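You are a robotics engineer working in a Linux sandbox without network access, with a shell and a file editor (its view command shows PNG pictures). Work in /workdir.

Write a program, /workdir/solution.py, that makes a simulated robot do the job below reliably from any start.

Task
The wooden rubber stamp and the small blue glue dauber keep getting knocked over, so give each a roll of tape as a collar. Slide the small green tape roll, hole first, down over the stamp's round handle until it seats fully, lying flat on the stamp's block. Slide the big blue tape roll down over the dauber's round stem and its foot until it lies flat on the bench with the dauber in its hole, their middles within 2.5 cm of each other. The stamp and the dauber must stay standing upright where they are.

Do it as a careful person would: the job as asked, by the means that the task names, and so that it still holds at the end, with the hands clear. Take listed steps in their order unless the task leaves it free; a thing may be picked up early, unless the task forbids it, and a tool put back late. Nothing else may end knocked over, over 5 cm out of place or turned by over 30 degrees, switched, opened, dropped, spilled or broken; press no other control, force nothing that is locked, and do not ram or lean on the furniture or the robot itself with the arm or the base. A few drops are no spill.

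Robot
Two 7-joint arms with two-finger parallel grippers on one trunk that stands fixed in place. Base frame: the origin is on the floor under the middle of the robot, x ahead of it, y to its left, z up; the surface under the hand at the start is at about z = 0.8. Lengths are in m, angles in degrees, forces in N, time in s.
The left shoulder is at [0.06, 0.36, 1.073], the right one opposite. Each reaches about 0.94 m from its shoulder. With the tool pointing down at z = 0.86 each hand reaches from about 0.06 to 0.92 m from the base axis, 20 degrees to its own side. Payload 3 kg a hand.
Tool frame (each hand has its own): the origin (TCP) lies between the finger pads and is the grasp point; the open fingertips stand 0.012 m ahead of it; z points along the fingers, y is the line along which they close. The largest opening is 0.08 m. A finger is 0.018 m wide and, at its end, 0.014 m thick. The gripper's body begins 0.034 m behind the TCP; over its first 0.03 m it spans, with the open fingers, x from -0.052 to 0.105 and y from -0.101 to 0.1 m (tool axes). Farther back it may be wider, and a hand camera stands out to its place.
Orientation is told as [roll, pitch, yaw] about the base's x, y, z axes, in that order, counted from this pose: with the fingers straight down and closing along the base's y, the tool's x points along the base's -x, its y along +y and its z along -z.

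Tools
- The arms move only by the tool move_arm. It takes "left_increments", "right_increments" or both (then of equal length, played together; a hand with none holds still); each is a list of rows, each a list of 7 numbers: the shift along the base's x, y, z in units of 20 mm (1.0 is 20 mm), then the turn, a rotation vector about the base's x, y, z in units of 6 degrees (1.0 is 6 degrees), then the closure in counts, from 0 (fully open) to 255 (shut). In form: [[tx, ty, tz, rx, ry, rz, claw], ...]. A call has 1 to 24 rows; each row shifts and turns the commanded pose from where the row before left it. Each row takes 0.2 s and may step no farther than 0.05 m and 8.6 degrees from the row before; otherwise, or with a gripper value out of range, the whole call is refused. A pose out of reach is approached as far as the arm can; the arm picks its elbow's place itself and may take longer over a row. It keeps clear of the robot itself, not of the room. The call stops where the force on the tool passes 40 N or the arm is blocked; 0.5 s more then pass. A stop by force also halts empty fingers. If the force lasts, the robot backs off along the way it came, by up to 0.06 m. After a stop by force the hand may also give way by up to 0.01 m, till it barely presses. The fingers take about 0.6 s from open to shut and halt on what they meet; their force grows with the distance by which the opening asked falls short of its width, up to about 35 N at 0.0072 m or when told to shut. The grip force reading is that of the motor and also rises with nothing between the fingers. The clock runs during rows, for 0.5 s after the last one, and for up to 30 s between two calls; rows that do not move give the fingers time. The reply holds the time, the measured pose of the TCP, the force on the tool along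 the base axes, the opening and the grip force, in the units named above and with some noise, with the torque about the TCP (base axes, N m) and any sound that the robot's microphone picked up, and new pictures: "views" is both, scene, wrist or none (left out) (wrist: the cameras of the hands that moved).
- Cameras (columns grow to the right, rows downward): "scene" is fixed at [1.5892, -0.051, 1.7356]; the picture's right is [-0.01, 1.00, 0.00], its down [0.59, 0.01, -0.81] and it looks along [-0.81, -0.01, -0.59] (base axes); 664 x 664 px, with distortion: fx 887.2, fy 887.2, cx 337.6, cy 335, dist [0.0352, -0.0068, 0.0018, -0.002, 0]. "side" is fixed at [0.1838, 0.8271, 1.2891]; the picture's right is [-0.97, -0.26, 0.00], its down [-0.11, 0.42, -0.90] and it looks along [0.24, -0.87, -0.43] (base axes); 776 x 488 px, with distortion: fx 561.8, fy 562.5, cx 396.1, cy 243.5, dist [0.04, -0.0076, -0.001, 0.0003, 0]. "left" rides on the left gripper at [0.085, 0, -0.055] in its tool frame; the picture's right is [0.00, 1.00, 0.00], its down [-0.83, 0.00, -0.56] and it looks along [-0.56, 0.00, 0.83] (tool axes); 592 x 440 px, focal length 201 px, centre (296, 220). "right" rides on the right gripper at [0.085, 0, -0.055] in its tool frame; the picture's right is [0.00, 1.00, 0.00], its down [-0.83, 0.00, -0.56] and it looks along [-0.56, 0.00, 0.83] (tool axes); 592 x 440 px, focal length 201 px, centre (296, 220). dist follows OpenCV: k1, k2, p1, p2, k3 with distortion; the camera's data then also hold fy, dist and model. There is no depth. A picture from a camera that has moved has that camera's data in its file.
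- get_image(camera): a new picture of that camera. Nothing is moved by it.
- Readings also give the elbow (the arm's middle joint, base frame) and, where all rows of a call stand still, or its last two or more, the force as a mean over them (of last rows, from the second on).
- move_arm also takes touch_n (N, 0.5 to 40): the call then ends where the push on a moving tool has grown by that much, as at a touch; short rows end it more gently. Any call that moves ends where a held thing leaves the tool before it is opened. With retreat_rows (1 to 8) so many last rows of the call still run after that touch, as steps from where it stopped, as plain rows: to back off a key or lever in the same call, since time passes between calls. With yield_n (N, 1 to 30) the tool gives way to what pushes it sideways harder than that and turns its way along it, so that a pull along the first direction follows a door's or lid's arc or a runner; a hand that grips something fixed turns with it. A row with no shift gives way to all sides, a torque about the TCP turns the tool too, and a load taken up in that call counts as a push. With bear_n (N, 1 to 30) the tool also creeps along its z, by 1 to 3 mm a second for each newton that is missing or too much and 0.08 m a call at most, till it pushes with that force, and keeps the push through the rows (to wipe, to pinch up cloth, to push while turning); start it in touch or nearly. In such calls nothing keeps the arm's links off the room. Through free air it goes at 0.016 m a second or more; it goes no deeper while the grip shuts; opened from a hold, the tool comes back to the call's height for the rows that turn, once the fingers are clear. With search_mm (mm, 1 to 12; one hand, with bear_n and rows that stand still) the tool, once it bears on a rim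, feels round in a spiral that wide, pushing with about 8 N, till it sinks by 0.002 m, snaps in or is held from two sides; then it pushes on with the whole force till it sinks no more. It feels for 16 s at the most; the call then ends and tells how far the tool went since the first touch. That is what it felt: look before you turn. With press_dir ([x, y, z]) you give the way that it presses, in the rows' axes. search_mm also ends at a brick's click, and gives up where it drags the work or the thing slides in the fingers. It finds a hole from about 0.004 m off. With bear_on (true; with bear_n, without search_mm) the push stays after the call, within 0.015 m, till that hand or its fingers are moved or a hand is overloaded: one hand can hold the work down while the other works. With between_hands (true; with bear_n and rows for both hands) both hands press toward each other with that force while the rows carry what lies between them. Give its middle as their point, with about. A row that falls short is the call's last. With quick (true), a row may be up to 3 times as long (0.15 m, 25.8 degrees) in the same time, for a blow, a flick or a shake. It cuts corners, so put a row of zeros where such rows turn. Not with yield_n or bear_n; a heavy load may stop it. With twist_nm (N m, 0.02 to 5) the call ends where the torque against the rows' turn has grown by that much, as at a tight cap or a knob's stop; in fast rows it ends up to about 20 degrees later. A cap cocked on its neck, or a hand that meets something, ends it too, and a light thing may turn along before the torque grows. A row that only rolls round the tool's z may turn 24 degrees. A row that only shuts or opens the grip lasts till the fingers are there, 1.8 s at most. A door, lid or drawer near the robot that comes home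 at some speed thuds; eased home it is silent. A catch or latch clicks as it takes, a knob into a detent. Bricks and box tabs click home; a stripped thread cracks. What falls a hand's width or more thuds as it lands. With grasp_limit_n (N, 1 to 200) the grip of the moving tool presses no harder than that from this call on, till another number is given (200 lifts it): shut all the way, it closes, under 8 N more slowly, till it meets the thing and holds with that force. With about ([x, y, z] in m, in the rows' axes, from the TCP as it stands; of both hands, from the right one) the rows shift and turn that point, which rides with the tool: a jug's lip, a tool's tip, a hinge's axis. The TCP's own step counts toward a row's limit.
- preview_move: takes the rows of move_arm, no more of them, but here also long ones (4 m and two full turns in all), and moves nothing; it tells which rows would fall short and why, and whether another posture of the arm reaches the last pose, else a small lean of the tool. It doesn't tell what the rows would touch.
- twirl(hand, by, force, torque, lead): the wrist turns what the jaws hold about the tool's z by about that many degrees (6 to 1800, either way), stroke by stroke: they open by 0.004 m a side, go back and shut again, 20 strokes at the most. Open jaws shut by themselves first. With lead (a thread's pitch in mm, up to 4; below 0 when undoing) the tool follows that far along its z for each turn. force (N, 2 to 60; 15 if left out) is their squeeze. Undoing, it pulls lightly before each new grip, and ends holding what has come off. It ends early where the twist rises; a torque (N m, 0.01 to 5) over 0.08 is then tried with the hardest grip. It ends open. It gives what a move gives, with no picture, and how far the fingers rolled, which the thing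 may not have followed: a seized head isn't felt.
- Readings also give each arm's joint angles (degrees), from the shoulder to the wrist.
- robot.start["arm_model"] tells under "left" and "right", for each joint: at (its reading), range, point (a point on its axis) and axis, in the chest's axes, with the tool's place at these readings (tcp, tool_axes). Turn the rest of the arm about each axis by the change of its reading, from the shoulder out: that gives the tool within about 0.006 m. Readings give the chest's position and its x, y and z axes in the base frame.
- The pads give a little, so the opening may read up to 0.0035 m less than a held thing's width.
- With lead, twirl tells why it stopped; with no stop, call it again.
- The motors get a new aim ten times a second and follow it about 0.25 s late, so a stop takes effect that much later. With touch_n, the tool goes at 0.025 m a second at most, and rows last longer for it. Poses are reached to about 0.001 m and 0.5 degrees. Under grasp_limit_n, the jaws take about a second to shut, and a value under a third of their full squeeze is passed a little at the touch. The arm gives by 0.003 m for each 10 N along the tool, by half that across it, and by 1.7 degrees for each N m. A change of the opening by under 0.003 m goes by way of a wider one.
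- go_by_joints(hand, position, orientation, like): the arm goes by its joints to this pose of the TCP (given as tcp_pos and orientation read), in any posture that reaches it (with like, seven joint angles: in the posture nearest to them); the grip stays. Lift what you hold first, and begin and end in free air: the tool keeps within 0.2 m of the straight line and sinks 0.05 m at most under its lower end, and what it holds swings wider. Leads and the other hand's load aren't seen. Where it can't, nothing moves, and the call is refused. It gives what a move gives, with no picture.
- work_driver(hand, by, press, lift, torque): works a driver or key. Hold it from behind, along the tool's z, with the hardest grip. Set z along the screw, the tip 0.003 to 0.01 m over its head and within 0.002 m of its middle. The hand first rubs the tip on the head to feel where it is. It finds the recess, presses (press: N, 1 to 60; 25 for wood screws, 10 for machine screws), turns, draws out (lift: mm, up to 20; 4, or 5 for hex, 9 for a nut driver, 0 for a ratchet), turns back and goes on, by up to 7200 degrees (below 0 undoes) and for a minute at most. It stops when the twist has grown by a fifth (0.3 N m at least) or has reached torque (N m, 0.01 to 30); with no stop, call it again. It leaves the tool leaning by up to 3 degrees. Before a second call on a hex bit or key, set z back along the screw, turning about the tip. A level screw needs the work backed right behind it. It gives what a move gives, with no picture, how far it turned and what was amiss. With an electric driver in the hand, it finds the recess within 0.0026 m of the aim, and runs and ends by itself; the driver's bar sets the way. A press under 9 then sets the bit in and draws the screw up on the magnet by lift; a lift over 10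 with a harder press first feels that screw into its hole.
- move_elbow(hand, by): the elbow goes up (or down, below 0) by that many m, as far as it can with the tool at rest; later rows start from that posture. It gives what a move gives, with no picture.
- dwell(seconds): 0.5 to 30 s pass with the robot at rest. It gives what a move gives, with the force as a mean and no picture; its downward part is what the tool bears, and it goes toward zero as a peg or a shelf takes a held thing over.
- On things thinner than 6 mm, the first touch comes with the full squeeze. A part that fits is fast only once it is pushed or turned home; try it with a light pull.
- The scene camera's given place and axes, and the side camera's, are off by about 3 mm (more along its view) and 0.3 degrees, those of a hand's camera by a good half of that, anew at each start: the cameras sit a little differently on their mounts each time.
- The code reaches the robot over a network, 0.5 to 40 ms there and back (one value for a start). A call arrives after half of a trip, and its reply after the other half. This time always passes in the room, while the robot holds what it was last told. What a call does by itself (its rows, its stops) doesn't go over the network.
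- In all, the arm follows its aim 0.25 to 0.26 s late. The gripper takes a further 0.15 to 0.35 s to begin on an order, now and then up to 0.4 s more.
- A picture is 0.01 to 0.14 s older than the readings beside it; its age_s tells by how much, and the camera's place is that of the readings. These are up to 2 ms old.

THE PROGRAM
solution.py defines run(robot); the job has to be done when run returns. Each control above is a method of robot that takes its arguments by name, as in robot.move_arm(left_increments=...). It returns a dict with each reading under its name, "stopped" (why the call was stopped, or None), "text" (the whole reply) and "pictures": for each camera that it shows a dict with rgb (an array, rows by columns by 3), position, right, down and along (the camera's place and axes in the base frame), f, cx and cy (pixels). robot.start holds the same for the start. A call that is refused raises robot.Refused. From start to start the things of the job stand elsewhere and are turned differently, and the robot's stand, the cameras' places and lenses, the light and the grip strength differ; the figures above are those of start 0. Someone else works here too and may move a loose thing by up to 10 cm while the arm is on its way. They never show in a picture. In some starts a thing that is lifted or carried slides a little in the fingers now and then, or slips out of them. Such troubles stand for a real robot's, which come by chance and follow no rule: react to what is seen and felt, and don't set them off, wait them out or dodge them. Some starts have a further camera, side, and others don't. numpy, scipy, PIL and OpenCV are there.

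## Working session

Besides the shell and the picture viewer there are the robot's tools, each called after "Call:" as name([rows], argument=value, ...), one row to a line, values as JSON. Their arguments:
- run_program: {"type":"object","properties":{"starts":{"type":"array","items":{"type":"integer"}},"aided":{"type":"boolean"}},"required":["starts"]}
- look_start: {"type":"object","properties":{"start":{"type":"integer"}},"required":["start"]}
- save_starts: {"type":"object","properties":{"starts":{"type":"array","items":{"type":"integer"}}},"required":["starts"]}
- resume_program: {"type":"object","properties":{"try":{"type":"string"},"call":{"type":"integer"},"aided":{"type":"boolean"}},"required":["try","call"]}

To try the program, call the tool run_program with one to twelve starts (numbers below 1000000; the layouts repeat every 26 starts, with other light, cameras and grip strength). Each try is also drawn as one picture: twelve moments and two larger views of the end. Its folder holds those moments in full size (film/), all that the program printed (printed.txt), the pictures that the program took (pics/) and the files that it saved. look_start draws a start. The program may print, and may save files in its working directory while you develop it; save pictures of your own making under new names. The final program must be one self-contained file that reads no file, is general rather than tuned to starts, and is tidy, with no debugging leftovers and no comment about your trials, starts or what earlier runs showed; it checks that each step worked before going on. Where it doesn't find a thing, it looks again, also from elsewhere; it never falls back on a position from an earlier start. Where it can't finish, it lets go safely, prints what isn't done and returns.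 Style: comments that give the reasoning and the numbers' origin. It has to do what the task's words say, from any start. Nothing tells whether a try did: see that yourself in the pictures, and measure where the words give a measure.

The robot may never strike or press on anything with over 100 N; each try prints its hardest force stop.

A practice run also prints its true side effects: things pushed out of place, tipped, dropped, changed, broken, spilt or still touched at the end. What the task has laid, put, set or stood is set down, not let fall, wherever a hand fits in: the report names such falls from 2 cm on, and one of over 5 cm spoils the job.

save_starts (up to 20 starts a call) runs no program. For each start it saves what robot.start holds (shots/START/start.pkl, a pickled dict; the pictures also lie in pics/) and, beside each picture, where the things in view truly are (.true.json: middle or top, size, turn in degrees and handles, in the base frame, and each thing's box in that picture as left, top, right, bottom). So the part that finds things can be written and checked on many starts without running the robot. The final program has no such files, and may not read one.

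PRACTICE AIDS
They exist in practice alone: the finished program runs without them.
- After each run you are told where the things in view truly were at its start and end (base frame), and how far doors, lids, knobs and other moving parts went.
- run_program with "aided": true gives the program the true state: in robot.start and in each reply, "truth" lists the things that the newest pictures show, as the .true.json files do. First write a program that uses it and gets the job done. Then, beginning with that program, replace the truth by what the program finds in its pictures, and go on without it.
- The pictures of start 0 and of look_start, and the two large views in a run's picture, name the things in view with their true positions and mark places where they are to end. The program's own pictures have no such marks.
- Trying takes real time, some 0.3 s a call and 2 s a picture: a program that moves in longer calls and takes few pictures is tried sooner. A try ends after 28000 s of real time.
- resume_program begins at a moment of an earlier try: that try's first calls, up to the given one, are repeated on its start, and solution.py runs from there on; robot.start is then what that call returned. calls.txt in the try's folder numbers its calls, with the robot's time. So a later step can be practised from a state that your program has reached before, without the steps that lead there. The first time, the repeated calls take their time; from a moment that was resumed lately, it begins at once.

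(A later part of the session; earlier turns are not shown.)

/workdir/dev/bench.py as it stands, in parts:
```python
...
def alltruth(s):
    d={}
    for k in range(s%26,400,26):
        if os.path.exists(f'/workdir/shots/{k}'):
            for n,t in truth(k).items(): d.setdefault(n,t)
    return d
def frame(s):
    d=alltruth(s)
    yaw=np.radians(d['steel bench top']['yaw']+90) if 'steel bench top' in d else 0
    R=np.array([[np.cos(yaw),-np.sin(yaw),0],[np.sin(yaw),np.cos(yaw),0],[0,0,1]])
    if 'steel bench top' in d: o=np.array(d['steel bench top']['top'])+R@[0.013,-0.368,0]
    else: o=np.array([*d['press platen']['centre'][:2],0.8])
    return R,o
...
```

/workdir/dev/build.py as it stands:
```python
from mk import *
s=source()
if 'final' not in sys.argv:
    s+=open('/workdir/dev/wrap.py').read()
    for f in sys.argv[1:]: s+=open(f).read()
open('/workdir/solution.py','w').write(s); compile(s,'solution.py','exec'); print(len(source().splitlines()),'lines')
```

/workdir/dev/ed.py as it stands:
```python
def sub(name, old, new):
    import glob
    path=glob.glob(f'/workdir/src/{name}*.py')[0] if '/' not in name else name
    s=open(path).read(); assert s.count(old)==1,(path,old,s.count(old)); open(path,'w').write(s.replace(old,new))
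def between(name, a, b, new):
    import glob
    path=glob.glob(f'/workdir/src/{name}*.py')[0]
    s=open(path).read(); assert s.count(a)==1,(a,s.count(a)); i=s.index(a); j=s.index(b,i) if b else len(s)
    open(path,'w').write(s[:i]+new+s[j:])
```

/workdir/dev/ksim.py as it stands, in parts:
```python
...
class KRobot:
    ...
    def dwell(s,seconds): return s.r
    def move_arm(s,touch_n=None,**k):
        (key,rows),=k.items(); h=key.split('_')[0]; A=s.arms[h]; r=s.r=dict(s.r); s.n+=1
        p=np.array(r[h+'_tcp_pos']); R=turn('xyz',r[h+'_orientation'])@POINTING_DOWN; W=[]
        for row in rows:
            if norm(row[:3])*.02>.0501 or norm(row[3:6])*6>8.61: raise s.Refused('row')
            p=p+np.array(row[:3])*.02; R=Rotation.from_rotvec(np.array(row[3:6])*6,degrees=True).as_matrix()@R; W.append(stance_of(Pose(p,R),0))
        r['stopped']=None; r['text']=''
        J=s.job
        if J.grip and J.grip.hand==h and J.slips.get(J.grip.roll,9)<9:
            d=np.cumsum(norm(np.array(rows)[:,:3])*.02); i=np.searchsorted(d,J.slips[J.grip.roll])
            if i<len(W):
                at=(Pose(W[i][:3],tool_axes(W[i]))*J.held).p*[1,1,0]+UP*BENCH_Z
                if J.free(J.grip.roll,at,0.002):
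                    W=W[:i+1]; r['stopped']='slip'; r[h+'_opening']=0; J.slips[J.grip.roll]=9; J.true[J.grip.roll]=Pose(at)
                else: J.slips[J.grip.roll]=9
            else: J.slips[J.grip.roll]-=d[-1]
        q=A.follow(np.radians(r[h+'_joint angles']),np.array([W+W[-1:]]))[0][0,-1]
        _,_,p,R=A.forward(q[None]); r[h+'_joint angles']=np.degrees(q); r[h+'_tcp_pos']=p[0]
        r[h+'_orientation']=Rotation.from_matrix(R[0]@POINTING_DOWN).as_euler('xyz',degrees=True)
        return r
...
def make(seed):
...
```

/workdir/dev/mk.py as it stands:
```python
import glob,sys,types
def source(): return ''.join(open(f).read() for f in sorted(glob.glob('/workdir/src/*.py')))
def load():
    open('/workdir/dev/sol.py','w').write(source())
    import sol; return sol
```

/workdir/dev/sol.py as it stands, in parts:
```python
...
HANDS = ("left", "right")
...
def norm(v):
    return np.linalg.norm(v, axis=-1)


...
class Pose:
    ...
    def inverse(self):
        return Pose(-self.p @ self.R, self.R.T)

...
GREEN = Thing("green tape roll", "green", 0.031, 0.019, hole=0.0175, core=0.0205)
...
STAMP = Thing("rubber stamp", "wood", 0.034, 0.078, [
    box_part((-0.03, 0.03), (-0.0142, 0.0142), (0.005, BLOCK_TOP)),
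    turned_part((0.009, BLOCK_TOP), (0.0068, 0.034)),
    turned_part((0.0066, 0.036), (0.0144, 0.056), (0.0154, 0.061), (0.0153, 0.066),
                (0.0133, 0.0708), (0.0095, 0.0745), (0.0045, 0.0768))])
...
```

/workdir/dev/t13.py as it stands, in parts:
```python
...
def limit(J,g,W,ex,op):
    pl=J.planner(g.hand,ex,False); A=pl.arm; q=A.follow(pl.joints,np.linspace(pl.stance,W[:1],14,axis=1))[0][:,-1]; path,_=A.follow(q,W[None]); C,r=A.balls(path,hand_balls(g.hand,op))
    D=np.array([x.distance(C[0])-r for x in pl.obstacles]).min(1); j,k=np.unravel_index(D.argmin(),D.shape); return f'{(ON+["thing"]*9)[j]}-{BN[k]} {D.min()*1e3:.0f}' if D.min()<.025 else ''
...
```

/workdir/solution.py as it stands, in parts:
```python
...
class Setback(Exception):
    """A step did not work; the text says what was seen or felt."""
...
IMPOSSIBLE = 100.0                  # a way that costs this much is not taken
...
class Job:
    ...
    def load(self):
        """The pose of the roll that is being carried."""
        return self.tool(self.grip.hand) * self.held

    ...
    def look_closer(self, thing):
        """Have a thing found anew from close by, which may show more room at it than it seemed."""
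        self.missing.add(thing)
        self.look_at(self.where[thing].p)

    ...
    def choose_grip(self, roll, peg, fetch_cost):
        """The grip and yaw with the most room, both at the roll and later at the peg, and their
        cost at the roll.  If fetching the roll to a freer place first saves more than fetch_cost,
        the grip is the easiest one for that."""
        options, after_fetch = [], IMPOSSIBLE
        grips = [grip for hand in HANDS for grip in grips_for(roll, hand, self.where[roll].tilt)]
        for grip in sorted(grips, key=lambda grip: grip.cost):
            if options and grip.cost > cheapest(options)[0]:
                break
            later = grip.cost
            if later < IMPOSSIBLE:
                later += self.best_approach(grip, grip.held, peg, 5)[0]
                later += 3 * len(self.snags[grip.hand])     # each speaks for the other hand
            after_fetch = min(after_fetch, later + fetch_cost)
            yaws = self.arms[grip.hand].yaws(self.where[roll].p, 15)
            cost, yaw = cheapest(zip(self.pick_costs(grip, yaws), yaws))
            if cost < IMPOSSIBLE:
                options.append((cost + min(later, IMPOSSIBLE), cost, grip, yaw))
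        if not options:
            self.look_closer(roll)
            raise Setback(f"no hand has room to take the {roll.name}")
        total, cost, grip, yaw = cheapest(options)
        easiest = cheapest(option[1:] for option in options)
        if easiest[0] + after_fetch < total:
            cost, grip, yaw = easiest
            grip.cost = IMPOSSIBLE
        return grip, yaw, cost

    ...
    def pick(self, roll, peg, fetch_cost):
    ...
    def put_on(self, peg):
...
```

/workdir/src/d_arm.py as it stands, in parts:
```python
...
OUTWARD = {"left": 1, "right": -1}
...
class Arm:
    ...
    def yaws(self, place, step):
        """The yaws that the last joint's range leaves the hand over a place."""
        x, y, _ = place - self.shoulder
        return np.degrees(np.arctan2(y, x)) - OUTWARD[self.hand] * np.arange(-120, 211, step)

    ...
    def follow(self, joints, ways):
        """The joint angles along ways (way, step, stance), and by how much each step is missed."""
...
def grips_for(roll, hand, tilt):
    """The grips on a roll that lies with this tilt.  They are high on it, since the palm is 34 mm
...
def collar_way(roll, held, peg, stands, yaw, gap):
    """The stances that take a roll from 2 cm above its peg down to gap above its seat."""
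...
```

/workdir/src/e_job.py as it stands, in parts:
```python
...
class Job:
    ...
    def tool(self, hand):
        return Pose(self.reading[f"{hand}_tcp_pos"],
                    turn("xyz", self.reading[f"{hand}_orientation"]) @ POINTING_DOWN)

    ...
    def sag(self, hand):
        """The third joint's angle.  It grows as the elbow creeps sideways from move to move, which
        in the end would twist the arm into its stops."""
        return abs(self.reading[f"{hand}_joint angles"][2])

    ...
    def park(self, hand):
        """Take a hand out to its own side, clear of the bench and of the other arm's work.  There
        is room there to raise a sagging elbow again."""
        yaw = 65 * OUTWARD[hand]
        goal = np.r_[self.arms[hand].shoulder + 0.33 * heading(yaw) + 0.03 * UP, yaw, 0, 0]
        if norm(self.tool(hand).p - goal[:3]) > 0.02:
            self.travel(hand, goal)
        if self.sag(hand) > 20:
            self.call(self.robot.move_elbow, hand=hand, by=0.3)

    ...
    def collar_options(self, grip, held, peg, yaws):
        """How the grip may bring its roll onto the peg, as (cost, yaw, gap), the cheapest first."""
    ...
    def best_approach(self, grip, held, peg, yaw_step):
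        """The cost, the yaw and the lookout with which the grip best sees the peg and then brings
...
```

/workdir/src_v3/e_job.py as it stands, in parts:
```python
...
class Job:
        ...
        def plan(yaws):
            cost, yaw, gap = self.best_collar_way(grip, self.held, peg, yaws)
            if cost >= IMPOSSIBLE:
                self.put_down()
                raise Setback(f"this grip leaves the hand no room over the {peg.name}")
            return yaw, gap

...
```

Call:
run_program(starts=[12,202,208])

```text
start 12: the program ran to its end; ended at 100 s after 61 calls; force stops 0; side effects: none; picture: runs/024_start12/film.png
truly, at the start (base frame, m): insulating tape middle [0.488, -0.127, 0.809], turned 125.0 degrees; rubber stamp middle [0.616, -0.172, 0.839], turned -168.0 degrees; masking tape middle [0.458, 0.172, 0.812], turned -5.0 degrees; steel bench top top [0.688, -0.025, 0.8], turned -90.0 degrees; press platen middle [0.701, -0.393, 0.946], slid to -0.0 (shut 0.0, open 0.07); cork pad middle [0.615, 0.198, 0.811], turned -90.0 degrees; blue glue dauber middle [0.327, 0.177, 0.826], turned -90.0 degrees; cork pad middle [0.616, 0.196, 0.808], turned -93.0 degrees; cork pad middle [0.615, 0.199, 0.805], turned -88.0 degrees; green cork tray middle [0.615, 0.198, 0.809], turned -90.0 degrees; grooved pine coaster middle [0.605, 0.338, 0.806], turned -82.0 degrees; pine blank middle [0.622, -0.07, 0.834], turned -88.0 degrees; pine blank middle [0.621, -0.07, 0.822], turned -88.0 degrees; pine blank middle [0.619, 0.045, 0.834], turned -89.0 degrees; pine blank middle [0.622, -0.07, 0.81], turned -90.0 degrees; pine blank middle [0.62, 0.047, 0.822], turned -90.0 degrees
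truly, at the end (base frame, m): insulating tape middle [0.614, -0.172, 0.826], turned 46.0 degrees; rubber stamp middle [0.616, -0.172, 0.839], turned -168.0 degrees; masking tape middle [0.323, 0.182, 0.812], turned -85.0 degrees; steel bench top top [0.688, -0.025, 0.8], turned -90.0 degrees
truly, parts that move: press platen slides from 0 (shut) to 70 (open) mm: -0 at the start, -0 to -0 on the way, -0 at the end; clamp pad slides from 0 (shut) to 30 (open) mm: -0 at the start, -0 to -0 on the way, -0 at the end; black vacuum lever turns from -25 (shut) to 25 (open) degrees: -25 at the start, -25 to -25 on the way, -25 at the end; yellow clamp lever turns from -25 (shut) to 25 (open) degrees: -25 at the start, -25 to -25 on the way, -25 at the end; red press lever turns from -25 (shut) to 25 (open) degrees: -25 at the start, -25 to -25 on the way, -25 at the end; blue transfer lever turns from -25 (shut) to 25 (open) degrees: -25 at the start, -25 to -25 on the way, -25 at the end; tools drawer slides from 0 (shut) to 340 (open) mm: 0 at the start, 0 to 0 on the way, 0 at the end; stock drawer slides from 0 (shut) to 340 (open) mm: 0 at the start, 0 to 0 on the way, 0 at the end
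elbow 15.4 16.5 [-34.1, -46.0, -26.1, 150.4, -19.0, 73.6, 17.9] [-49.2, -42.4, -13.6, 151.1, -9.5, 70.9, 8.9] [-0.1038, 0.292, 1.346] [-0.0542, 0.2554, 1.3596] [0.1993, 0.6599, 1.1035] [0.1994, 0.6595, 1.1036] None ['left hand out of reach, approached as far as the arm can', "left joints allow a turn about the tool's z of"] t: 16.5
left_tcp_pos: [0.1994, 0.6595, 1.1036]
left_orientation: [-0.1, 0.2, 65.1]
left_force: [0.1, -0.5, 0.0]
left_ft_torque: [0.04, 0.05, 0.01]
left_opening: 0.0799
left_grip_force: 0.0
left_joint 
elbow 97.9 100.1 [10.7, -78.0, -50.4, 145.7, -50.1, 100.7, 49.6] [-57.1, -41.2, -6.6, 151.0, -4.9, 70.3, 4.6] [-0.2201, -0.4768, 1.1913] [-0.0296, -0.2426, 1.364] [0.2001, -0.6605, 1.1039] [0.2003, -0.6604, 1.1037] None ['right hand out of reach, approached as far as the arm can', "right joints allow a turn about the tool's z of"] t: 100.1
left_tcp_pos: [0.1993, 0.6597, 1.1037]
left_orientation: [-0.1, 0.1, 65.1]
left_force: [-0.2, 0.1, 0.6]
left_ft_torque: [0.02, 0.0, 0.0]
left_opening: 0.0799
left_grip_force: 0.1
left_joint a
Done: the green tape roll around the rubber stamp.
Done: the blue tape roll around the glue dauber.

start 202: the program ran to its end; ended at 192 s after 118 calls; force stops 0; side effects: none; picture: runs/024_start202/film.png
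truly, at the start (base frame, m): insulating tape middle [0.407, -0.3, 0.809], turned 36.0 degrees; rubber stamp middle [0.787, -0.309, 0.839], turned 81.0 degrees; masking tape middle [0.428, 0.378, 0.812], turned -74.0 degrees; steel bench top top [0.738, -0.075, 0.8], turned -90.0 degrees; blue glue dauber middle [0.481, -0.287, 0.826], turned -90.0 degrees; press platen middle [0.751, -0.443, 0.946], slid to -0.0 (shut 0.0, open 0.07); cork pad middle [0.665, 0.144, 0.811], turned -90.0 degrees; cork pad middle [0.666, 0.142, 0.808], turned -93.0 degrees; cork pad middle [0.665, 0.145, 0.805], turned -88.0 degrees; green cork tray middle [0.665, 0.144, 0.809], turned -90.0 degrees; pine blank middle [0.669, -0.009, 0.834], turned -89.0 degrees; pine blank middle [0.67, -0.007, 0.822], turned -90.0 degrees; grooved pine coaster middle [0.655, 0.284, 0.806], turned -82.0 degrees; clamp pad middle [0.627, -0.534, 0.83], slid to -0.0 (shut 0.0, open 0.03); pine blank middle [0.67, -0.009, 0.81], turned -88.0 degrees; pine blank middle [0.672, -0.124, 0.834], turned -88.0 degrees
truly, at the end (base frame, m): insulating tape middle [0.787, -0.309, 0.826], turned 8.0 degrees; rubber stamp middle [0.787, -0.309, 0.839], turned 81.0 degrees; masking tape middle [0.481, -0.279, 0.812], turned -134.0 degrees; steel bench top top [0.738, -0.075, 0.8], turned -90.0 degrees
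truly, parts that move: press platen slides from 0 (shut) to 70 (open) mm: -0 at the start, -0 to -0 on the way, -0 at the end; clamp pad slides from 0 (shut) to 30 (open) mm: -0 at the start, -0 to -0 on the way, -0 at the end; fittings drawer slides from 0 (shut) to 340 (open) mm: 0 at the start, 0 to 0 on the way, 0 at the end; packing drawer slides from 0 (shut) to 340 (open) mm: 0 at the start, 0 to 0 on the way, 0 at the end; black vacuum lever turns from -25 (shut) to 25 (open) degrees: -25 at the start, -25 to -25 on the way, -25 at the end; yellow clamp lever turns from -25 (shut) to 25 (open) degrees: -25 at the start, -25 to -25 on the way, -25 at the end; red press lever turns from -25 (shut) to 25 (open) degrees: -25 at the start, -25 to -25 on the way, -25 at the end; tools drawer slides from 0 (shut) to 340 (open) mm: 0 at the start, 0 to 0 on the way, 0 at the end
elbow 17.0 18.0 [-39.1, -44.8, -22.0, 151.0, -16.2, 72.6, 15.2] [-45.1, -43.4, -17.1, 151.3, -12.4, 71.5, 11.6] [-0.0873, -0.2785, 1.3492] [-0.0701, -0.264, 1.3566] [0.1981, -0.6583, 1.1028] [0.1984, -0.6585, 1.1027] None ['right hand out of reach, approached as far as the arm can', "right joints allow a turn about the tool's z of"] t: 18.0
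left_tcp_pos: [0.5602, 0.1471, 1.0855]
left_orientation: [0.0, 0.0, 0.0]
left_force: [0.7, 0.5, 0.6]
left_ft_torque: [0.04, -0.03, -0.05]
left_opening: 0.0801
left_grip_force: 0.1
left_joint a
Setback: the green tape roll has slipped out of the fingers.
Setback: the blue tape roll has slipped out of the fingers.
Setback: the blue tape roll has slipped out of the fingers.
elbow 190.4 191.5 [-33.5, -46.3, -26.2, 150.6, -19.5, 73.3, 18.0] [-48.7, -42.6, -13.8, 151.1, -9.8, 70.6, 8.9] [-0.1063, -0.2921, 1.3466] [-0.0563, -0.2589, 1.3607] [0.2012, -0.6594, 1.1038] [0.2015, -0.6593, 1.104] None ['right hand out of reach, approached as far as the arm can', "right joints allow a turn about the tool's z of"] t: 191.5
left_tcp_pos: [0.2006, 0.6577, 1.1028]
left_orientation: [-0.1, 0.1, 65.3]
left_force: [0.3, 1.3, 0.3]
left_ft_torque: [0.0, 0.01, -0.02]
left_opening: 0.0696
left_grip_force: 0.2
left_joint 
Done: the green tape roll around the rubber stamp.
Done: the blue tape roll around the glue dauber.

start 208: the program ran to its end; ended at 115 s after 61 calls; force stops 0; side effects: none; picture: runs/024_start208/film.png
truly, at the start (base frame, m): insulating tape middle [0.525, -0.312, 0.809], turned -166.0 degrees; rubber stamp middle [0.816, -0.335, 0.839], turned 179.0 degrees; masking tape middle [0.431, 0.301, 0.812], turned 124.0 degrees; steel bench top top [0.688, -0.075, 0.8], turned -90.0 degrees; cork pad middle [0.631, 0.115, 0.811], turned -90.0 degrees; cork pad middle [0.632, 0.113, 0.808], turned -93.0 degrees; cork pad middle [0.631, 0.116, 0.805], turned -88.0 degrees; blue glue dauber middle [0.427, -0.314, 0.826], turned -90.0 degrees; green cork tray middle [0.631, 0.115, 0.809], turned -90.0 degrees; pine blank middle [0.635,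 -0.038, 0.834], turned -89.0 degrees; press platen middle [0.701, -0.443, 0.946], slid to -0.0 (shut 0.0, open 0.07); pine blank middle [0.636, -0.036, 0.822], turned -90.0 degrees; grooved pine coaster middle [0.621, 0.255, 0.806], turned -82.0 degrees; pine blank middle [0.636, -0.038, 0.81], turned -88.0 degrees; clamp pad middle [0.577, -0.534, 0.83], slid to -0.0 (shut 0.0, open 0.03); green feed lever middle [0.863, 0.105, 0.883], turned to -25.0 degrees (shut -25.0, open 25.0)
truly, at the end (base frame, m): insulating tape middle [0.816, -0.335, 0.826], turned -142.0 degrees; rubber stamp middle [0.816, -0.335, 0.839], turned 179.0 degrees; masking tape middle [0.434, -0.309, 0.812], turned 154.0 degrees; steel bench top top [0.688, -0.075, 0.8], turned -90.0 degrees
truly, parts that move: press platen slides from 0 (shut) to 70 (open) mm: -0 at the start, -0 to -0 on the way, -0 at the end; clamp pad slides from 0 (shut) to 30 (open) mm: -0 at the start, -0 to -0 on the way, -0 at the end; green feed lever turns from -25 (shut) to 25 (open) degrees: -25 at the start, -25 to -25 on the way, -25 at the end; fittings drawer slides from 0 (shut) to 340 (open) mm: 0 at the start, 0 to 0 on the way, 0 at the end; black vacuum lever turns from -25 (shut) to 25 (open) degrees: -25 at the start, -25 to -25 on the way, -25 at the end; yellow clamp lever turns from -25 (shut) to 25 (open) degrees: -25 at the start, -25 to -25 on the way, -25 at the end; red press lever turns from -25 (shut) to 25 (open) degrees: -25 at the start, -25 to -25 on the way, -25 at the end; tools drawer slides from 0 (shut) to 340 (open) mm: 0 at the start, 0 to 0 on the way, 0 at the end
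elbow 19.4 20.9 [-24.8, -50.3, -33.2, 150.2, -25.7, 76.3, 23.9] [-55.4, -42.1, -8.4, 151.5, -6.0, 70.2, 5.3] [-0.1402, 0.3137, 1.3311] [-0.0352, 0.2445, 1.3625] [0.1983, 0.6591, 1.1037] [0.199, 0.6589, 1.1039] None ['left hand out of reach, approached as far as the arm can', "left joints allow a turn about the tool's z of"] t: 20.9
left_tcp_pos: [0.199, 0.6589, 1.1039]
left_orientation: [0.0, -0.2, 64.9]
left_force: [0.8, -0.2, 0.2]
left_ft_torque: [0.03, 0.04, 0.04]
left_opening: 0.0797
left_grip_force: 0.1
left_joint a
Done: the green tape roll around the rubber stamp.
Done: the blue tape roll around the glue dauber.
```

```bash
cd /workdir/dev && python3 - <<'EOF'
from ed import *
sub('e','if self.sag(hand) > 20:','if self.sag(hand) > 25:')
sub('./ksim.py','''    def move_arm(''','''    def move_elbow(s,hand,by):
        r=s.r=dict(s.r); o=np.array([-55,-42,-8,151,-6,70,5.]); A=s.arms[hand]; w=np.r_[r[hand+'_tcp_pos'],65*OUTWARD[hand],0,0]
        r[hand+'_joint angles']=np.degrees(A.follow(np.radians(o),np.array([[w,w]]))[0][0,-1]); return r
    def move_arm(''')
EOF
cd .. && python3 dev/build.py final; cd dev; export OMP_NUM_THREADS=1 OPENBLAS_NUM_THREADS=1; python3 ksim.py "list(range(100000,100156))+list(range(100,400))" > k2.txt 2>&1; grep -c ' ok ' k2.txt; grep '|' k2.txt | cut -c1-330
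```

```text
1509 lines
Still running in the background as job /tmp/bash_jobs.1000/15f06dbd8dc7 (pid 7514).
```

```bash
cd /workdir/dev; sleep 570; grep -c ' ok ' k2.txt; grep '|' k2.txt | cut -c1-330
```

```text
316
100029 L7 ok 15s g[0.55,-0.46] b[0.46,0.16] s[0.55,-0.25] d[0.52,-0.03] g:r-0 g:r25 g:r35 g:l45 gap-4 b:l-0 b:r-0 gap-4 | there is less room at green than it seemed from afar.x1
209 L1 ok 16s s[0.48,-0.38] d[0.48,0.01] g[0.42,-0.06] b[0.44,0.39] g:r45 g:r45 gap-4 b:l-0 b:l-0 b:l-0 b:l-0 b:l-0 b:l-0 gap-4 | there is less room at blue than it seemed from afar.x3
```

```bash
cd /workdir/dev; for i in $(seq 55); do [ -f /tmp/bash_jobs.1000/15f06dbd8dc7/rc ] && break; sleep 10; done; wc -l k2.txt; grep -c ' ok ' k2.txt; grep '|' k2.txt | cut -c1-400; grep -c down k2.txt; grep down k2.txt | grep -v '|' | cut -c1-200 | head -30
```

```text
456 k2.txt
453
100029 L7 ok 15s g[0.55,-0.46] b[0.46,0.16] s[0.55,-0.25] d[0.52,-0.03] g:r-0 g:r25 g:r35 g:l45 gap-4 b:l-0 b:r-0 gap-4 | there is less room at green than it seemed from afar.x1
209 L1 ok 16s s[0.48,-0.38] d[0.48,0.01] g[0.42,-0.06] b[0.44,0.39] g:r45 g:r45 gap-4 b:l-0 b:l-0 b:l-0 b:l-0 b:l-0 b:l-0 gap-4 | there is less room at blue than it seemed from afar.x3
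252 L18 FAIL 168s s[0.88,-0.07] d[0.49,-0.04] g[0.33,-0.39] b[0.43,0.05] g:l-12 down gap-4 g:r25 down gap-4 g:r25 g:r12 down gap-4 g:r25 down gap-4 g:r25 down gap-4 g:r-12 down gap-4 g:r12 down gap-4 g:r-12 down gap-4 g:r12 | this grip leaves hand no room over rubber stamp.x15 NOT DONE: green around rubber stamp.x1
278 L18 FAIL 170s s[0.88,-0.09] d[0.37,0.01] g[0.47,-0.08] b[0.38,0.31] g:r12 down gap-4 g:r12 down gap-4 g:r12 down gap-4 g:r12 down gap-4 g:r12 down gap-4 g:r12 down gap-4 g:r12 down gap-4 g:r12 down gap-4 g:r12 down gap | this grip leaves hand no room over rubber stamp.x16 NOT DONE: green around rubber stamp.x1
370 L6 ok 21s s[0.48,-0.31] d[0.41,-0.33] g[0.47,-0.47] b[0.51,0.24] g:r35 gap-4 b:r-0 b:r-0 b:r-0 gap-4 | right hand finds no clear way.x1
374 L10 FAIL 160s s[0.88,-0.21] d[0.5,0.15] g[0.41,-0.36] b[0.49,0.32] g:r25 g:r12 down gap-4 g:r-12 down gap-4 g:r-12 down gap-4 g:r-12 down gap-4 g:r-12 down gap-4 g:r-12 down gap-4 g:r-12 down gap-4 g:r-12 down gap-4 g | this grip leaves hand no room over rubber stamp.x15 NOT DONE: green around rubber stamp.x1
9
100068 L20 ok 21s g[0.41,-0.3] b[0.43,0.38] s[0.79,-0.31] d[0.48,-0.29] g:l-12 down gap-4 g:r25 gap24 b:r-0 b:r-0 gap-4 
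100074 L0 ok 26s g[0.52,-0.31] b[0.43,0.3] s[0.82,-0.34] d[0.42,-0.31] g:r50 g:r-12 down gap-4 g:r50 gap-4 b:r-0 gap-4 
100092 L18 ok 26s g[0.53,-0.17] b[0.41,0.36] s[0.84,-0.08] d[0.32,0.1] g:l40 g:l-0 down gap-4 g:l40 gap-4 b:l-0 b:l-0 gap-4 
100094 L20 ok 21s g[0.41,-0.3] b[0.43,0.38] s[0.79,-0.31] d[0.48,-0.29] g:l25 down gap-4 g:r25 gap24 b:r-0 b:l-0 gap-4 
100120 L20 ok 23s g[0.41,-0.3] b[0.43,0.38] s[0.79,-0.31] d[0.48,-0.29] g:l25 down gap-4 g:r25 gap24 b:r-0 b:r-0 gap-4 
349 L11 ok 17s s[0.58,-0.18] d[0.33,-0.09] g[0.56,-0.09] b[0.4,0.12] g:l-0 down gap-4 g:l50 gap-4 b:l-0 b:l-0 b:l-0 gap-4 
```

```bash
cd /workdir/dev && cat > u6.py <<'EOF'
from ksim import *
for s in range(26):
    T=alltruth(s); p=np.array(T['rubber stamp']['centre']); R,o=frame(s); d=p-[.06,-.36,0]
    print(s,(p-o)[:2].round(3).tolist(),round(norm(d[:2]),3),round(np.degrees(np.arctan2(d[1],d[0])),1),end=' | ')
print()
for seed in eval(sys.argv[1]):
  J=make(seed); J.pair=(GREEN,STAMP); print(seed,J.bench.plan.inverse()(J.where[STAMP].p).round(3))
  for h in HANDS:
   for g in list(grips_for(GREEN,h,0))[:8]:
    o=J.collar_options(g,g.held,STAMP,J.arms[h].yaws(J.where[STAMP].p,5))[0]; b=J.best_approach(g,g.held,STAMP,5)
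    if o[0]<260: print(h,round(np.degrees(np.arctan2(-g.tool.R[0,2],-g.tool.R[2,2]))),np.round(o,3).tolist(),round(b[0],1),limit(J,g,collar_way(GREEN,g.held,STAMP,J.where[STAMP],o[1],o[2]),[GREEN,STAMP],g.loose))
EOF
export OMP_NUM_THREADS=1 OPENBLAS_NUM_THREADS=1; python3 u6.py "[374,278]"
```

```text
0 [0.115, 0.108] 0.756 1.9 | 1 [-0.187, 0.061] 0.455 -2.8 | 2 [-0.213, 0.221] 0.534 26.5 | 3 [-0.213, 0.218] 0.533 26.2 | 4 [-0.272, 0.194] 0.449 21.0 | 5 [-0.22, 0.354] 0.655 29.3 | 6 [-0.215, -0.027] 0.526 -1.1 | 7 [-0.202, 0.145] 0.502 12.9 | 8 [-0.204, 0.024] 0.539 4.4 | 9 [0.045, 0.311] 0.787 20.7 | 10 [-0.135, 0.113] 0.62 12.1 | 11 [0.105, 0.189] 0.742 20.2 | 12 [-0.085, 0.221] 0.587 18.7 | 13 [-0.261, 0.207] 0.464 22.0 | 14 [-0.152, 0.126] 0.558 14.9 | 15 [-0.17, 0.103] 0.625 6.4 | 16 [-0.398, 0.076] 0.78 25.5 | 17 [-0.092, 0.18] 0.656 8.5 | 18 [0.139, 0.164] 0.829 19.8 | 19 [-0.178, 0.072] 0.513 -1.2 | 20 [0.036, 0.134] 0.729 4.0 | 21 [0.139, 0.14] 0.83 0.5 | 22 [-0.167, -0.066] 0.526 -5.3 | 23 [0.057, 0.26] 0.83 15.9 | 24 [-0.136, 0.082] 0.564 10.1 | 25 [-0.106, 0.127] 0.637 4.0 | 
374 [0.081 0.132 0.   ]
left 50 [188.507, 45.226, 0.0] 100.0 
left 45 [193.053, 30.226, 0.0] 100.0 
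left 40 [181.744, 0.226, 0.0] 100.0 
left 35 [174.456, 45.226, 0.0] 100.0 
left 25 [173.94, -9.774, 0.009] 100.0 
left 12 [175.948, 20.226, 0.015] 100.0 
left 0 [184.522, -159.774, 0.009] 100.0 
left -12 [198.211, 65.226, 0.009] 100.0 
right 50 [179.775, 145.274, 0.032] 100.0 hose6-palm -15
right 45 [181.23, -49.726, 0.024] 100.0 
right 40 [173.272, 130.274, 0.015] 100.0 hose6-palm -16
right 35 [174.063, 130.274, 0.024] 100.0 hose4-W -13
278 [0.18  0.157 0.   ]
left 50 [186.401, -18.506, 0.015] 100.0 
left 45 [154.764, -228.506, 0.032] 100.0 hose6-palm 5
left 40 [169.074, -223.506, 0.032] 100.0 hose8-palm 2
left 35 [146.536, -228.506, 0.032] 100.0 levers-palm 9
left 25 [157.24, 51.494, 0.009] 100.0 hose2-box 6
left 12 [215.731, 56.494, 0.009] 100.0 thing-W 13
left -12 [193.653, -203.506, 0.009] 100.0 
right 50 [176.693, -31.534, 0.0] 100.0 
right 45 [198.492, 78.466, 0.024] 100.0 hose4-palm 6
right 40 [192.275, 53.466, 0.0] 100.0 hose1-f2 1
right 35 [178.482, -41.534, 0.024] 100.0 hose4-palm 11
```

```bash
cd /workdir/dev && python3 - <<'EOF'
from ed import *
sub('e','''        options, after_fetch = [], IMPOSSIBLE
''','''        options, least_later = [], IMPOSSIBLE
''')
sub('e','''            after_fetch = min(after_fetch, later + fetch_cost)
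''','''            least_later = min(least_later, later)
''')
sub('e','''        if not options:
            self.look_closer(roll)
            raise Setback(f"no hand has room to take the {roll.name}")
''','''        if not options or min(grip.cost for grip in grips) < IMPOSSIBLE <= least_later:
            cramped = peg if options else roll
            self.look_closer(cramped)
            raise Setback(f"no hand has room at the {cramped.name}")
''')
sub('e','''        if easiest[0] + after_fetch < total:''','''        if easiest[0] + fetch_cost + least_later < total:''')
sub('e','''            grip.cost = IMPOSSIBLE
''','''            grip.cost = IMPOSSIBLE                  # which marks it as only for fetching
''')
EOF
cd .. && python3 dev/build.py final && awk 'length>100 {print FNR": "length}' solution.py; sed -n '/# ----- choosing/,/def slide_home/p' solution.py; sed -n '/    def collar(self/,/def insist/p' solution.py; cd dev; export OMP_NUM_THREADS=1 OPENBLAS_NUM_THREADS=1; timeout 500 python3 ksim.py "[374,100068,100074,370,349]+list(range(400,420))" | grep -E '\||down|FAIL' | cut -c1-260
```

```text
1510 lines
    # ----- choosing

    def collar_options(self, grip, held, peg, yaws):
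        """How the grip may bring its roll onto the peg, as (cost, yaw, gap), the cheapest first."""
        planner = self.planner(grip.hand, [grip.roll, peg], other_arm=False)
        lookout = self.where[peg].p + (grip.roll.radius + PAST_ROLL) * heading(yaws)
        risk, options = planner.drop_risk(lookout), []
        for gap, extra in GAP_COSTS.items():
            if not options or extra < cheapest(options)[0]:
                gap = max(gap, grip.early)
                ways = [collar_way(grip.roll, held, peg, self.where[peg], yaw, gap) for yaw in yaws]
                costs = extra + risk + planner.rate_visits(ways, hand_balls(grip.hand, grip.loose))
                options += zip(costs, yaws, itertools.repeat(gap))
        return sorted(options)

    def best_approach(self, grip, held, peg, yaw_step):
        """The cost, the yaw and the lookout with which the grip best sees the peg and then brings
        its roll onto it.  Other yaws are tried as long as one could still be clearly cheaper."""
        yaws = self.arms[grip.hand].yaws(self.where[peg].p, yaw_step)
        options, best = self.collar_options(grip, held, peg, yaws), (IMPOSSIBLE, None, None)
        while options and options[0][0] < best[0] - 1:
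            cost, yaw, gap = options[0]
            above = collar_way(grip.roll, held, peg, self.where[peg], yaw, gap)[0]
            extra, lookout = self.best_stance(grip.hand, lookouts(grip.roll, above))
            if extra < IMPOSSIBLE:                  # the room on the way down matters more
                best = cheapest([best, (cost + extra / 3, yaw, lookout)])
            options = [option for option in options if abs(option[1] - yaw) > 20]
        return best

    def pick_costs(self, grip, yaws):
        return self.planner(grip.hand, [grip.roll], other_arm=False).rate_visits(
            [grip.pick_way(self.where[grip.roll], yaw) for yaw in yaws],
            hand_balls(grip.hand, grip.opening))

    def choose_grip(self, roll, peg, fetch_cost):
        """The grip and yaw with the most room, both at the roll and later at the peg, and their
        cost at the roll.  If fetching the roll to a freer place first saves more than fetch_cost,
        the grip is the easiest one for that."""
        options, least_later = [], IMPOSSIBLE
        grips = [grip for hand in HANDS for grip in grips_for(roll, hand, self.where[roll].tilt)]
        for grip in sorted(grips, key=lambda grip: grip.cost):
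            if options and grip.cost > cheapest(options)[0]:
                break
            later = grip.cost
            if later < IMPOSSIBLE:
                later += self.best_approach(grip, grip.held, peg, 5)[0]
                later += 3 * len(self.snags[grip.hand])     # each speaks for the other hand
            least_later = min(least_later, later)
            yaws = self.arms[grip.hand].yaws(self.where[roll].p, 15)
            cost, yaw = cheapest(zip(self.pick_costs(grip, yaws), yaws))
            if cost < IMPOSSIBLE:
                options.append((cost + min(later, IMPOSSIBLE), cost, grip, yaw))
        if not options or min(grip.cost for grip in grips) < IMPOSSIBLE <= least_later:
            cramped = peg if options else roll
            self.look_closer(cramped)
            raise Setback(f"no hand has room at the {cramped.name}")
        total, cost, grip, yaw = cheapest(options)
        easiest = cheapest(option[1:] for option in options)
        if easiest[0] + fetch_cost + least_later < total:
            cost, grip, yaw = easiest
            grip.cost = IMPOSSIBLE                  # which marks it as only for fetching
        return grip, yaw, cost

    # ----- the steps

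    def pick(self, roll, peg, fetch_cost):
        for hand in HANDS:
            if self.sag(hand) > 45:
                self.park(hand)
        self.where[roll] = unspun(roll, self.where[roll], np.eye(3))
        grip, yaw, cost = self.choose_grip(roll, peg, fetch_cost)
        hand = grip.hand
        self.park(other_than(hand))
        self.rise(hand)
        self.set_jaws(hand, grip.opening)
        self.travel(hand, grip.pick_way(self.where[roll], yaw)[0])
        view = self.view(hand)
        moved = self.measure_lying(roll, view)
        if moved > 0.02:
            raise Setback(f"the {roll.name} lies {1000 * moved:.0f} mm from where it was seen")
        self.measure_neighbours(roll, view)
        if self.pick_costs(grip, [yaw])[0] > cost + 3:
            raise Setback(f"there is less room at the {roll.name} than it seemed from afar")
        # Down in two stages, the first of which ends with the fingertips just above the roll;
        # after each, the roll has to be where it was.
        for height in (0.025, 0.0):
            touched = self.lower(hand, shifted(grip.stance(self.where[roll], yaw), height * UP))
            if self.measure_lying(roll, self.view(hand)) > 0.004:
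                raise Setback(f"the {roll.name} has moved under the hand")
            if touched and norm(self.tool(hand).p - grip.stance(self.where[roll], yaw)[:3]) > 0.004:
                self.snags[hand].append(self.stance(hand))
                raise Setback(f"the hand met something on its way down to the {roll.name}")
        self.set_jaws(hand, 0)
        width = self.opening(hand)
        if abs(width - grip.width) > 0.007:
            self.set_jaws(hand, grip.opening)
            raise Setback(f"the fingers shut to {1000 * width:.0f} mm, not on the {roll.name}")
        self.grip, self.held = grip, self.tool(hand).inverse() * self.where[roll]
        self.rise(hand)

    def put_on(self, peg):
        grip, hand, roll = self.grip, self.grip.hand, self.grip.roll

        def need_room(cost):
            if cost >= IMPOSSIBLE:
                self.snags[hand].append(self.stance(hand))
                self.put_down()
                self.look_closer(peg)
                raise Setback(f"this grip leaves the hand no room over the {peg.name}")

        def way_to(height):
            return collar_way(roll, self.held, peg, self.where[peg], yaw, height)

        self.rise(hand)
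        self.see_hold()
        cost, yaw, lookout = self.best_approach(grip, self.held, peg, 3)
        need_room(cost)
        self.travel(hand, lookout)
        view = self.see_hold()
        moved = self.measure(peg, view)
        if moved > 0.02:
            raise Setback(f"the {peg.name} stands {1000 * moved:.0f} mm from where it was seen")
        if grip.bite(self.held) < 0.004:
            self.put_down()
            raise Setback(f"the {roll.name} had slid to the fingertips and was laid down")
        self.measure_neighbours(roll, view)
        cost, yaw, gap = self.collar_options(grip, self.held, peg, yaw + np.arange(-10, 11, 2))[0]
        need_room(cost)
        self.travel(hand, way_to(gap)[0])
        # The knob leaves 2 mm all round in the green roll's hole, which is also what the arm may
        # miss a long move by.  So the roll goes over the peg's top in short moves, each aimed anew
        # from a picture, and after that down to 4 mm past its seat, to be stopped by the touch.
        top = peg.height - seat_of(peg)
        for height in (top + 0.005, top - 0.003, top - 0.01, gap or -0.004):
            if height >= top - 0.01 and glimpse(self.see_hold(), peg, self.where[peg]) < 0.5:
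                raise Setback(f"the {peg.name} does not show under the roll")
            if self.lower(hand, way_to(height)[-1]):
                break
        left = self.load().p[2] - BENCH_Z - seat_of(peg)
        # A hand that is stopped early tries another way down first.  Only after two such stops may
        # the roll slide on by itself from as high as the knob.
        if left > (max(gap + 0.008, 0.018) if len(self.snags[hand]) < 2 else 0.042):
            self.snags[hand].append(self.stance(hand))
            raise Setback(f"the {roll.name} stopped {1000 * left:.0f} mm above its seat")
        if peg in self.home:
            self.slide_home(peg)
        self.let_go(BENCH_Z + seat_of(peg))

    def slide_home(self, peg):
    def collar(self, roll, peg):
        """Work at one collar till it is seen to be on; tells whether it is."""
        self.pair, self.snags = (roll, peg), {hand: [] for hand in HANDS}
        failures = 0                                # of the grip that the hand has now
        for attempt in range(ATTEMPTS):
            try:
                for thing in self.pair:
                    if thing in self.missing and not self.locate(thing):
                        print(f"The {thing.name} is not to be found"
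                              f"{' on the bench' if thing is roll else ' standing upright'}.")
                        return False
                if not self.grip:
                    # A blue roll that has fallen is put on by hand again even if it landed well.
                    # The green one isn't: drawn back over the knob, it might tip the stamp.
                    if peg not in self.home and self.is_collared(roll, peg):
                        return True
                    # Fetching first is as bad as passing something at 5 mm, and gets worse with
                    # each attempt, so that it can't go on for ever.
                    failures = 0
                    self.pick(roll, peg, fetch_cost=8 + 3 * attempt)
                if self.grip.cost < IMPOSSIBLE and failures < 3:
                    self.put_on(peg)
                else:
                    self.put_down()
            except Setback as setback:
                print(f"Setback: {setback}.")
                failures += 1
        self.insist(self.put_down)
        return False

    def insist(self, step, *arguments):
100068 L20 ok 26s g[0.41,-0.3] b[0.43,0.38] s[0.79,-0.31] d[0.48,-0.29] g:l-12 down gap-4 g:r25 gap24 b:r-0 b:r-0 gap-4 
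100074 L0 ok 31s g[0.52,-0.31] b[0.43,0.3] s[0.82,-0.34] d[0.42,-0.31] g:r50 g:r-12 down gap-4 g:r50 gap-4 b:r-0 gap-4 
370 L6 ok 24s s[0.48,-0.31] d[0.41,-0.33] g[0.47,-0.47] b[0.51,0.24] g:r35 gap-4 b:r-0 b:r-0 b:r-0 gap-4 | right hand finds no clear way.x1
349 L11 ok 19s s[0.58,-0.18] d[0.33,-0.09] g[0.56,-0.09] b[0.4,0.12] g:l-0 down gap-4 g:l50 gap-4 b:l-0 b:l-0 b:l-0 gap-4 
374 L10 FAIL 139s s[0.88,-0.21] d[0.5,0.15] g[0.41,-0.36] b[0.49,0.32] b:l-0 gap-4 | no hand has room at rubber stamp.x16 NOT DONE: green around rubber stamp.x1
```

```bash
cd /workdir/dev && python3 - <<'EOF'
from ed import *
sub('e','''                    # Fetching first is as bad as passing something at 5 mm, and gets worse with
                    # each attempt, so that it can't go on for ever.
                    failures = 0
''','''                    failures = 0
                    # Fetching first is as bad as passing something at 5 mm, and gets worse with
                    # each attempt, so that it can't go on for ever.
''')
sub('e','''    def pick(self, roll, peg, fetch_cost):
''','''    def pick(self, roll, peg, fetch_cost):
        """Take the roll up, with a grip that suits its peg."""
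''')
sub('e','''    def put_on(self, peg):
''','''    def put_on(self, peg):
        """Carry the held roll past its peg to measure that, then slide it down over the peg."""
''')
EOF
cd .. && python3 dev/build.py final && md5sum solution.py && cp solution.py final_v4.py
python3 - <<'EOF'
import sys; sys.path.insert(0,'/workdir/dev')
import glob,json
for s in range(26):
    d=None
    for k in (s,s+26,s+52):
        for f in glob.glob(f'/workdir/shots/{k}/**/*.true.json',recursive=True):
            t=json.load(open(f)); t=t if isinstance(t,list) else t.get('things',t)
            for x in (t if isinstance(t,list) else [dict(v,name=n) for n,v in t.items()]):
                if 'dauber' in x['name']: d=x['centre']
    print(s,d and [round(v,3) for v in d[:2]],end='; ')
EOF
```

```text
1512 lines
a87cd0b2544240b64f4cc37e81c7f277  solution.py
0 [0.427, -0.314]; 1 [0.36, -0.282]; 2 [0.498, 0.135]; 3 [0.506, 0.058]; 4 [0.372, -0.017]; 5 [0.473, 0.036]; 6 [0.493, 0.076]; 7 [0.517, -0.035]; 8 [0.441, -0.061]; 9 [0.422, 0.176]; 10 [0.499, -0.109]; 11 [0.403, 0.226]; 12 [0.327, 0.177]; 13 [0.433, 0.095]; 14 [0.42, -0.231]; 15 [0.491, -0.018]; 16 [0.753, -0.153]; 17 [0.546, -0.039]; 18 None; 19 [0.44, -0.265]; 20 [0.481, -0.287]; 21 [0.409, -0.087]; 22 [0.506, 0.087]; 23 [0.492, -0.003]; 24 [0.478, -0.017]; 25 [0.448, -0.164]; 
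```

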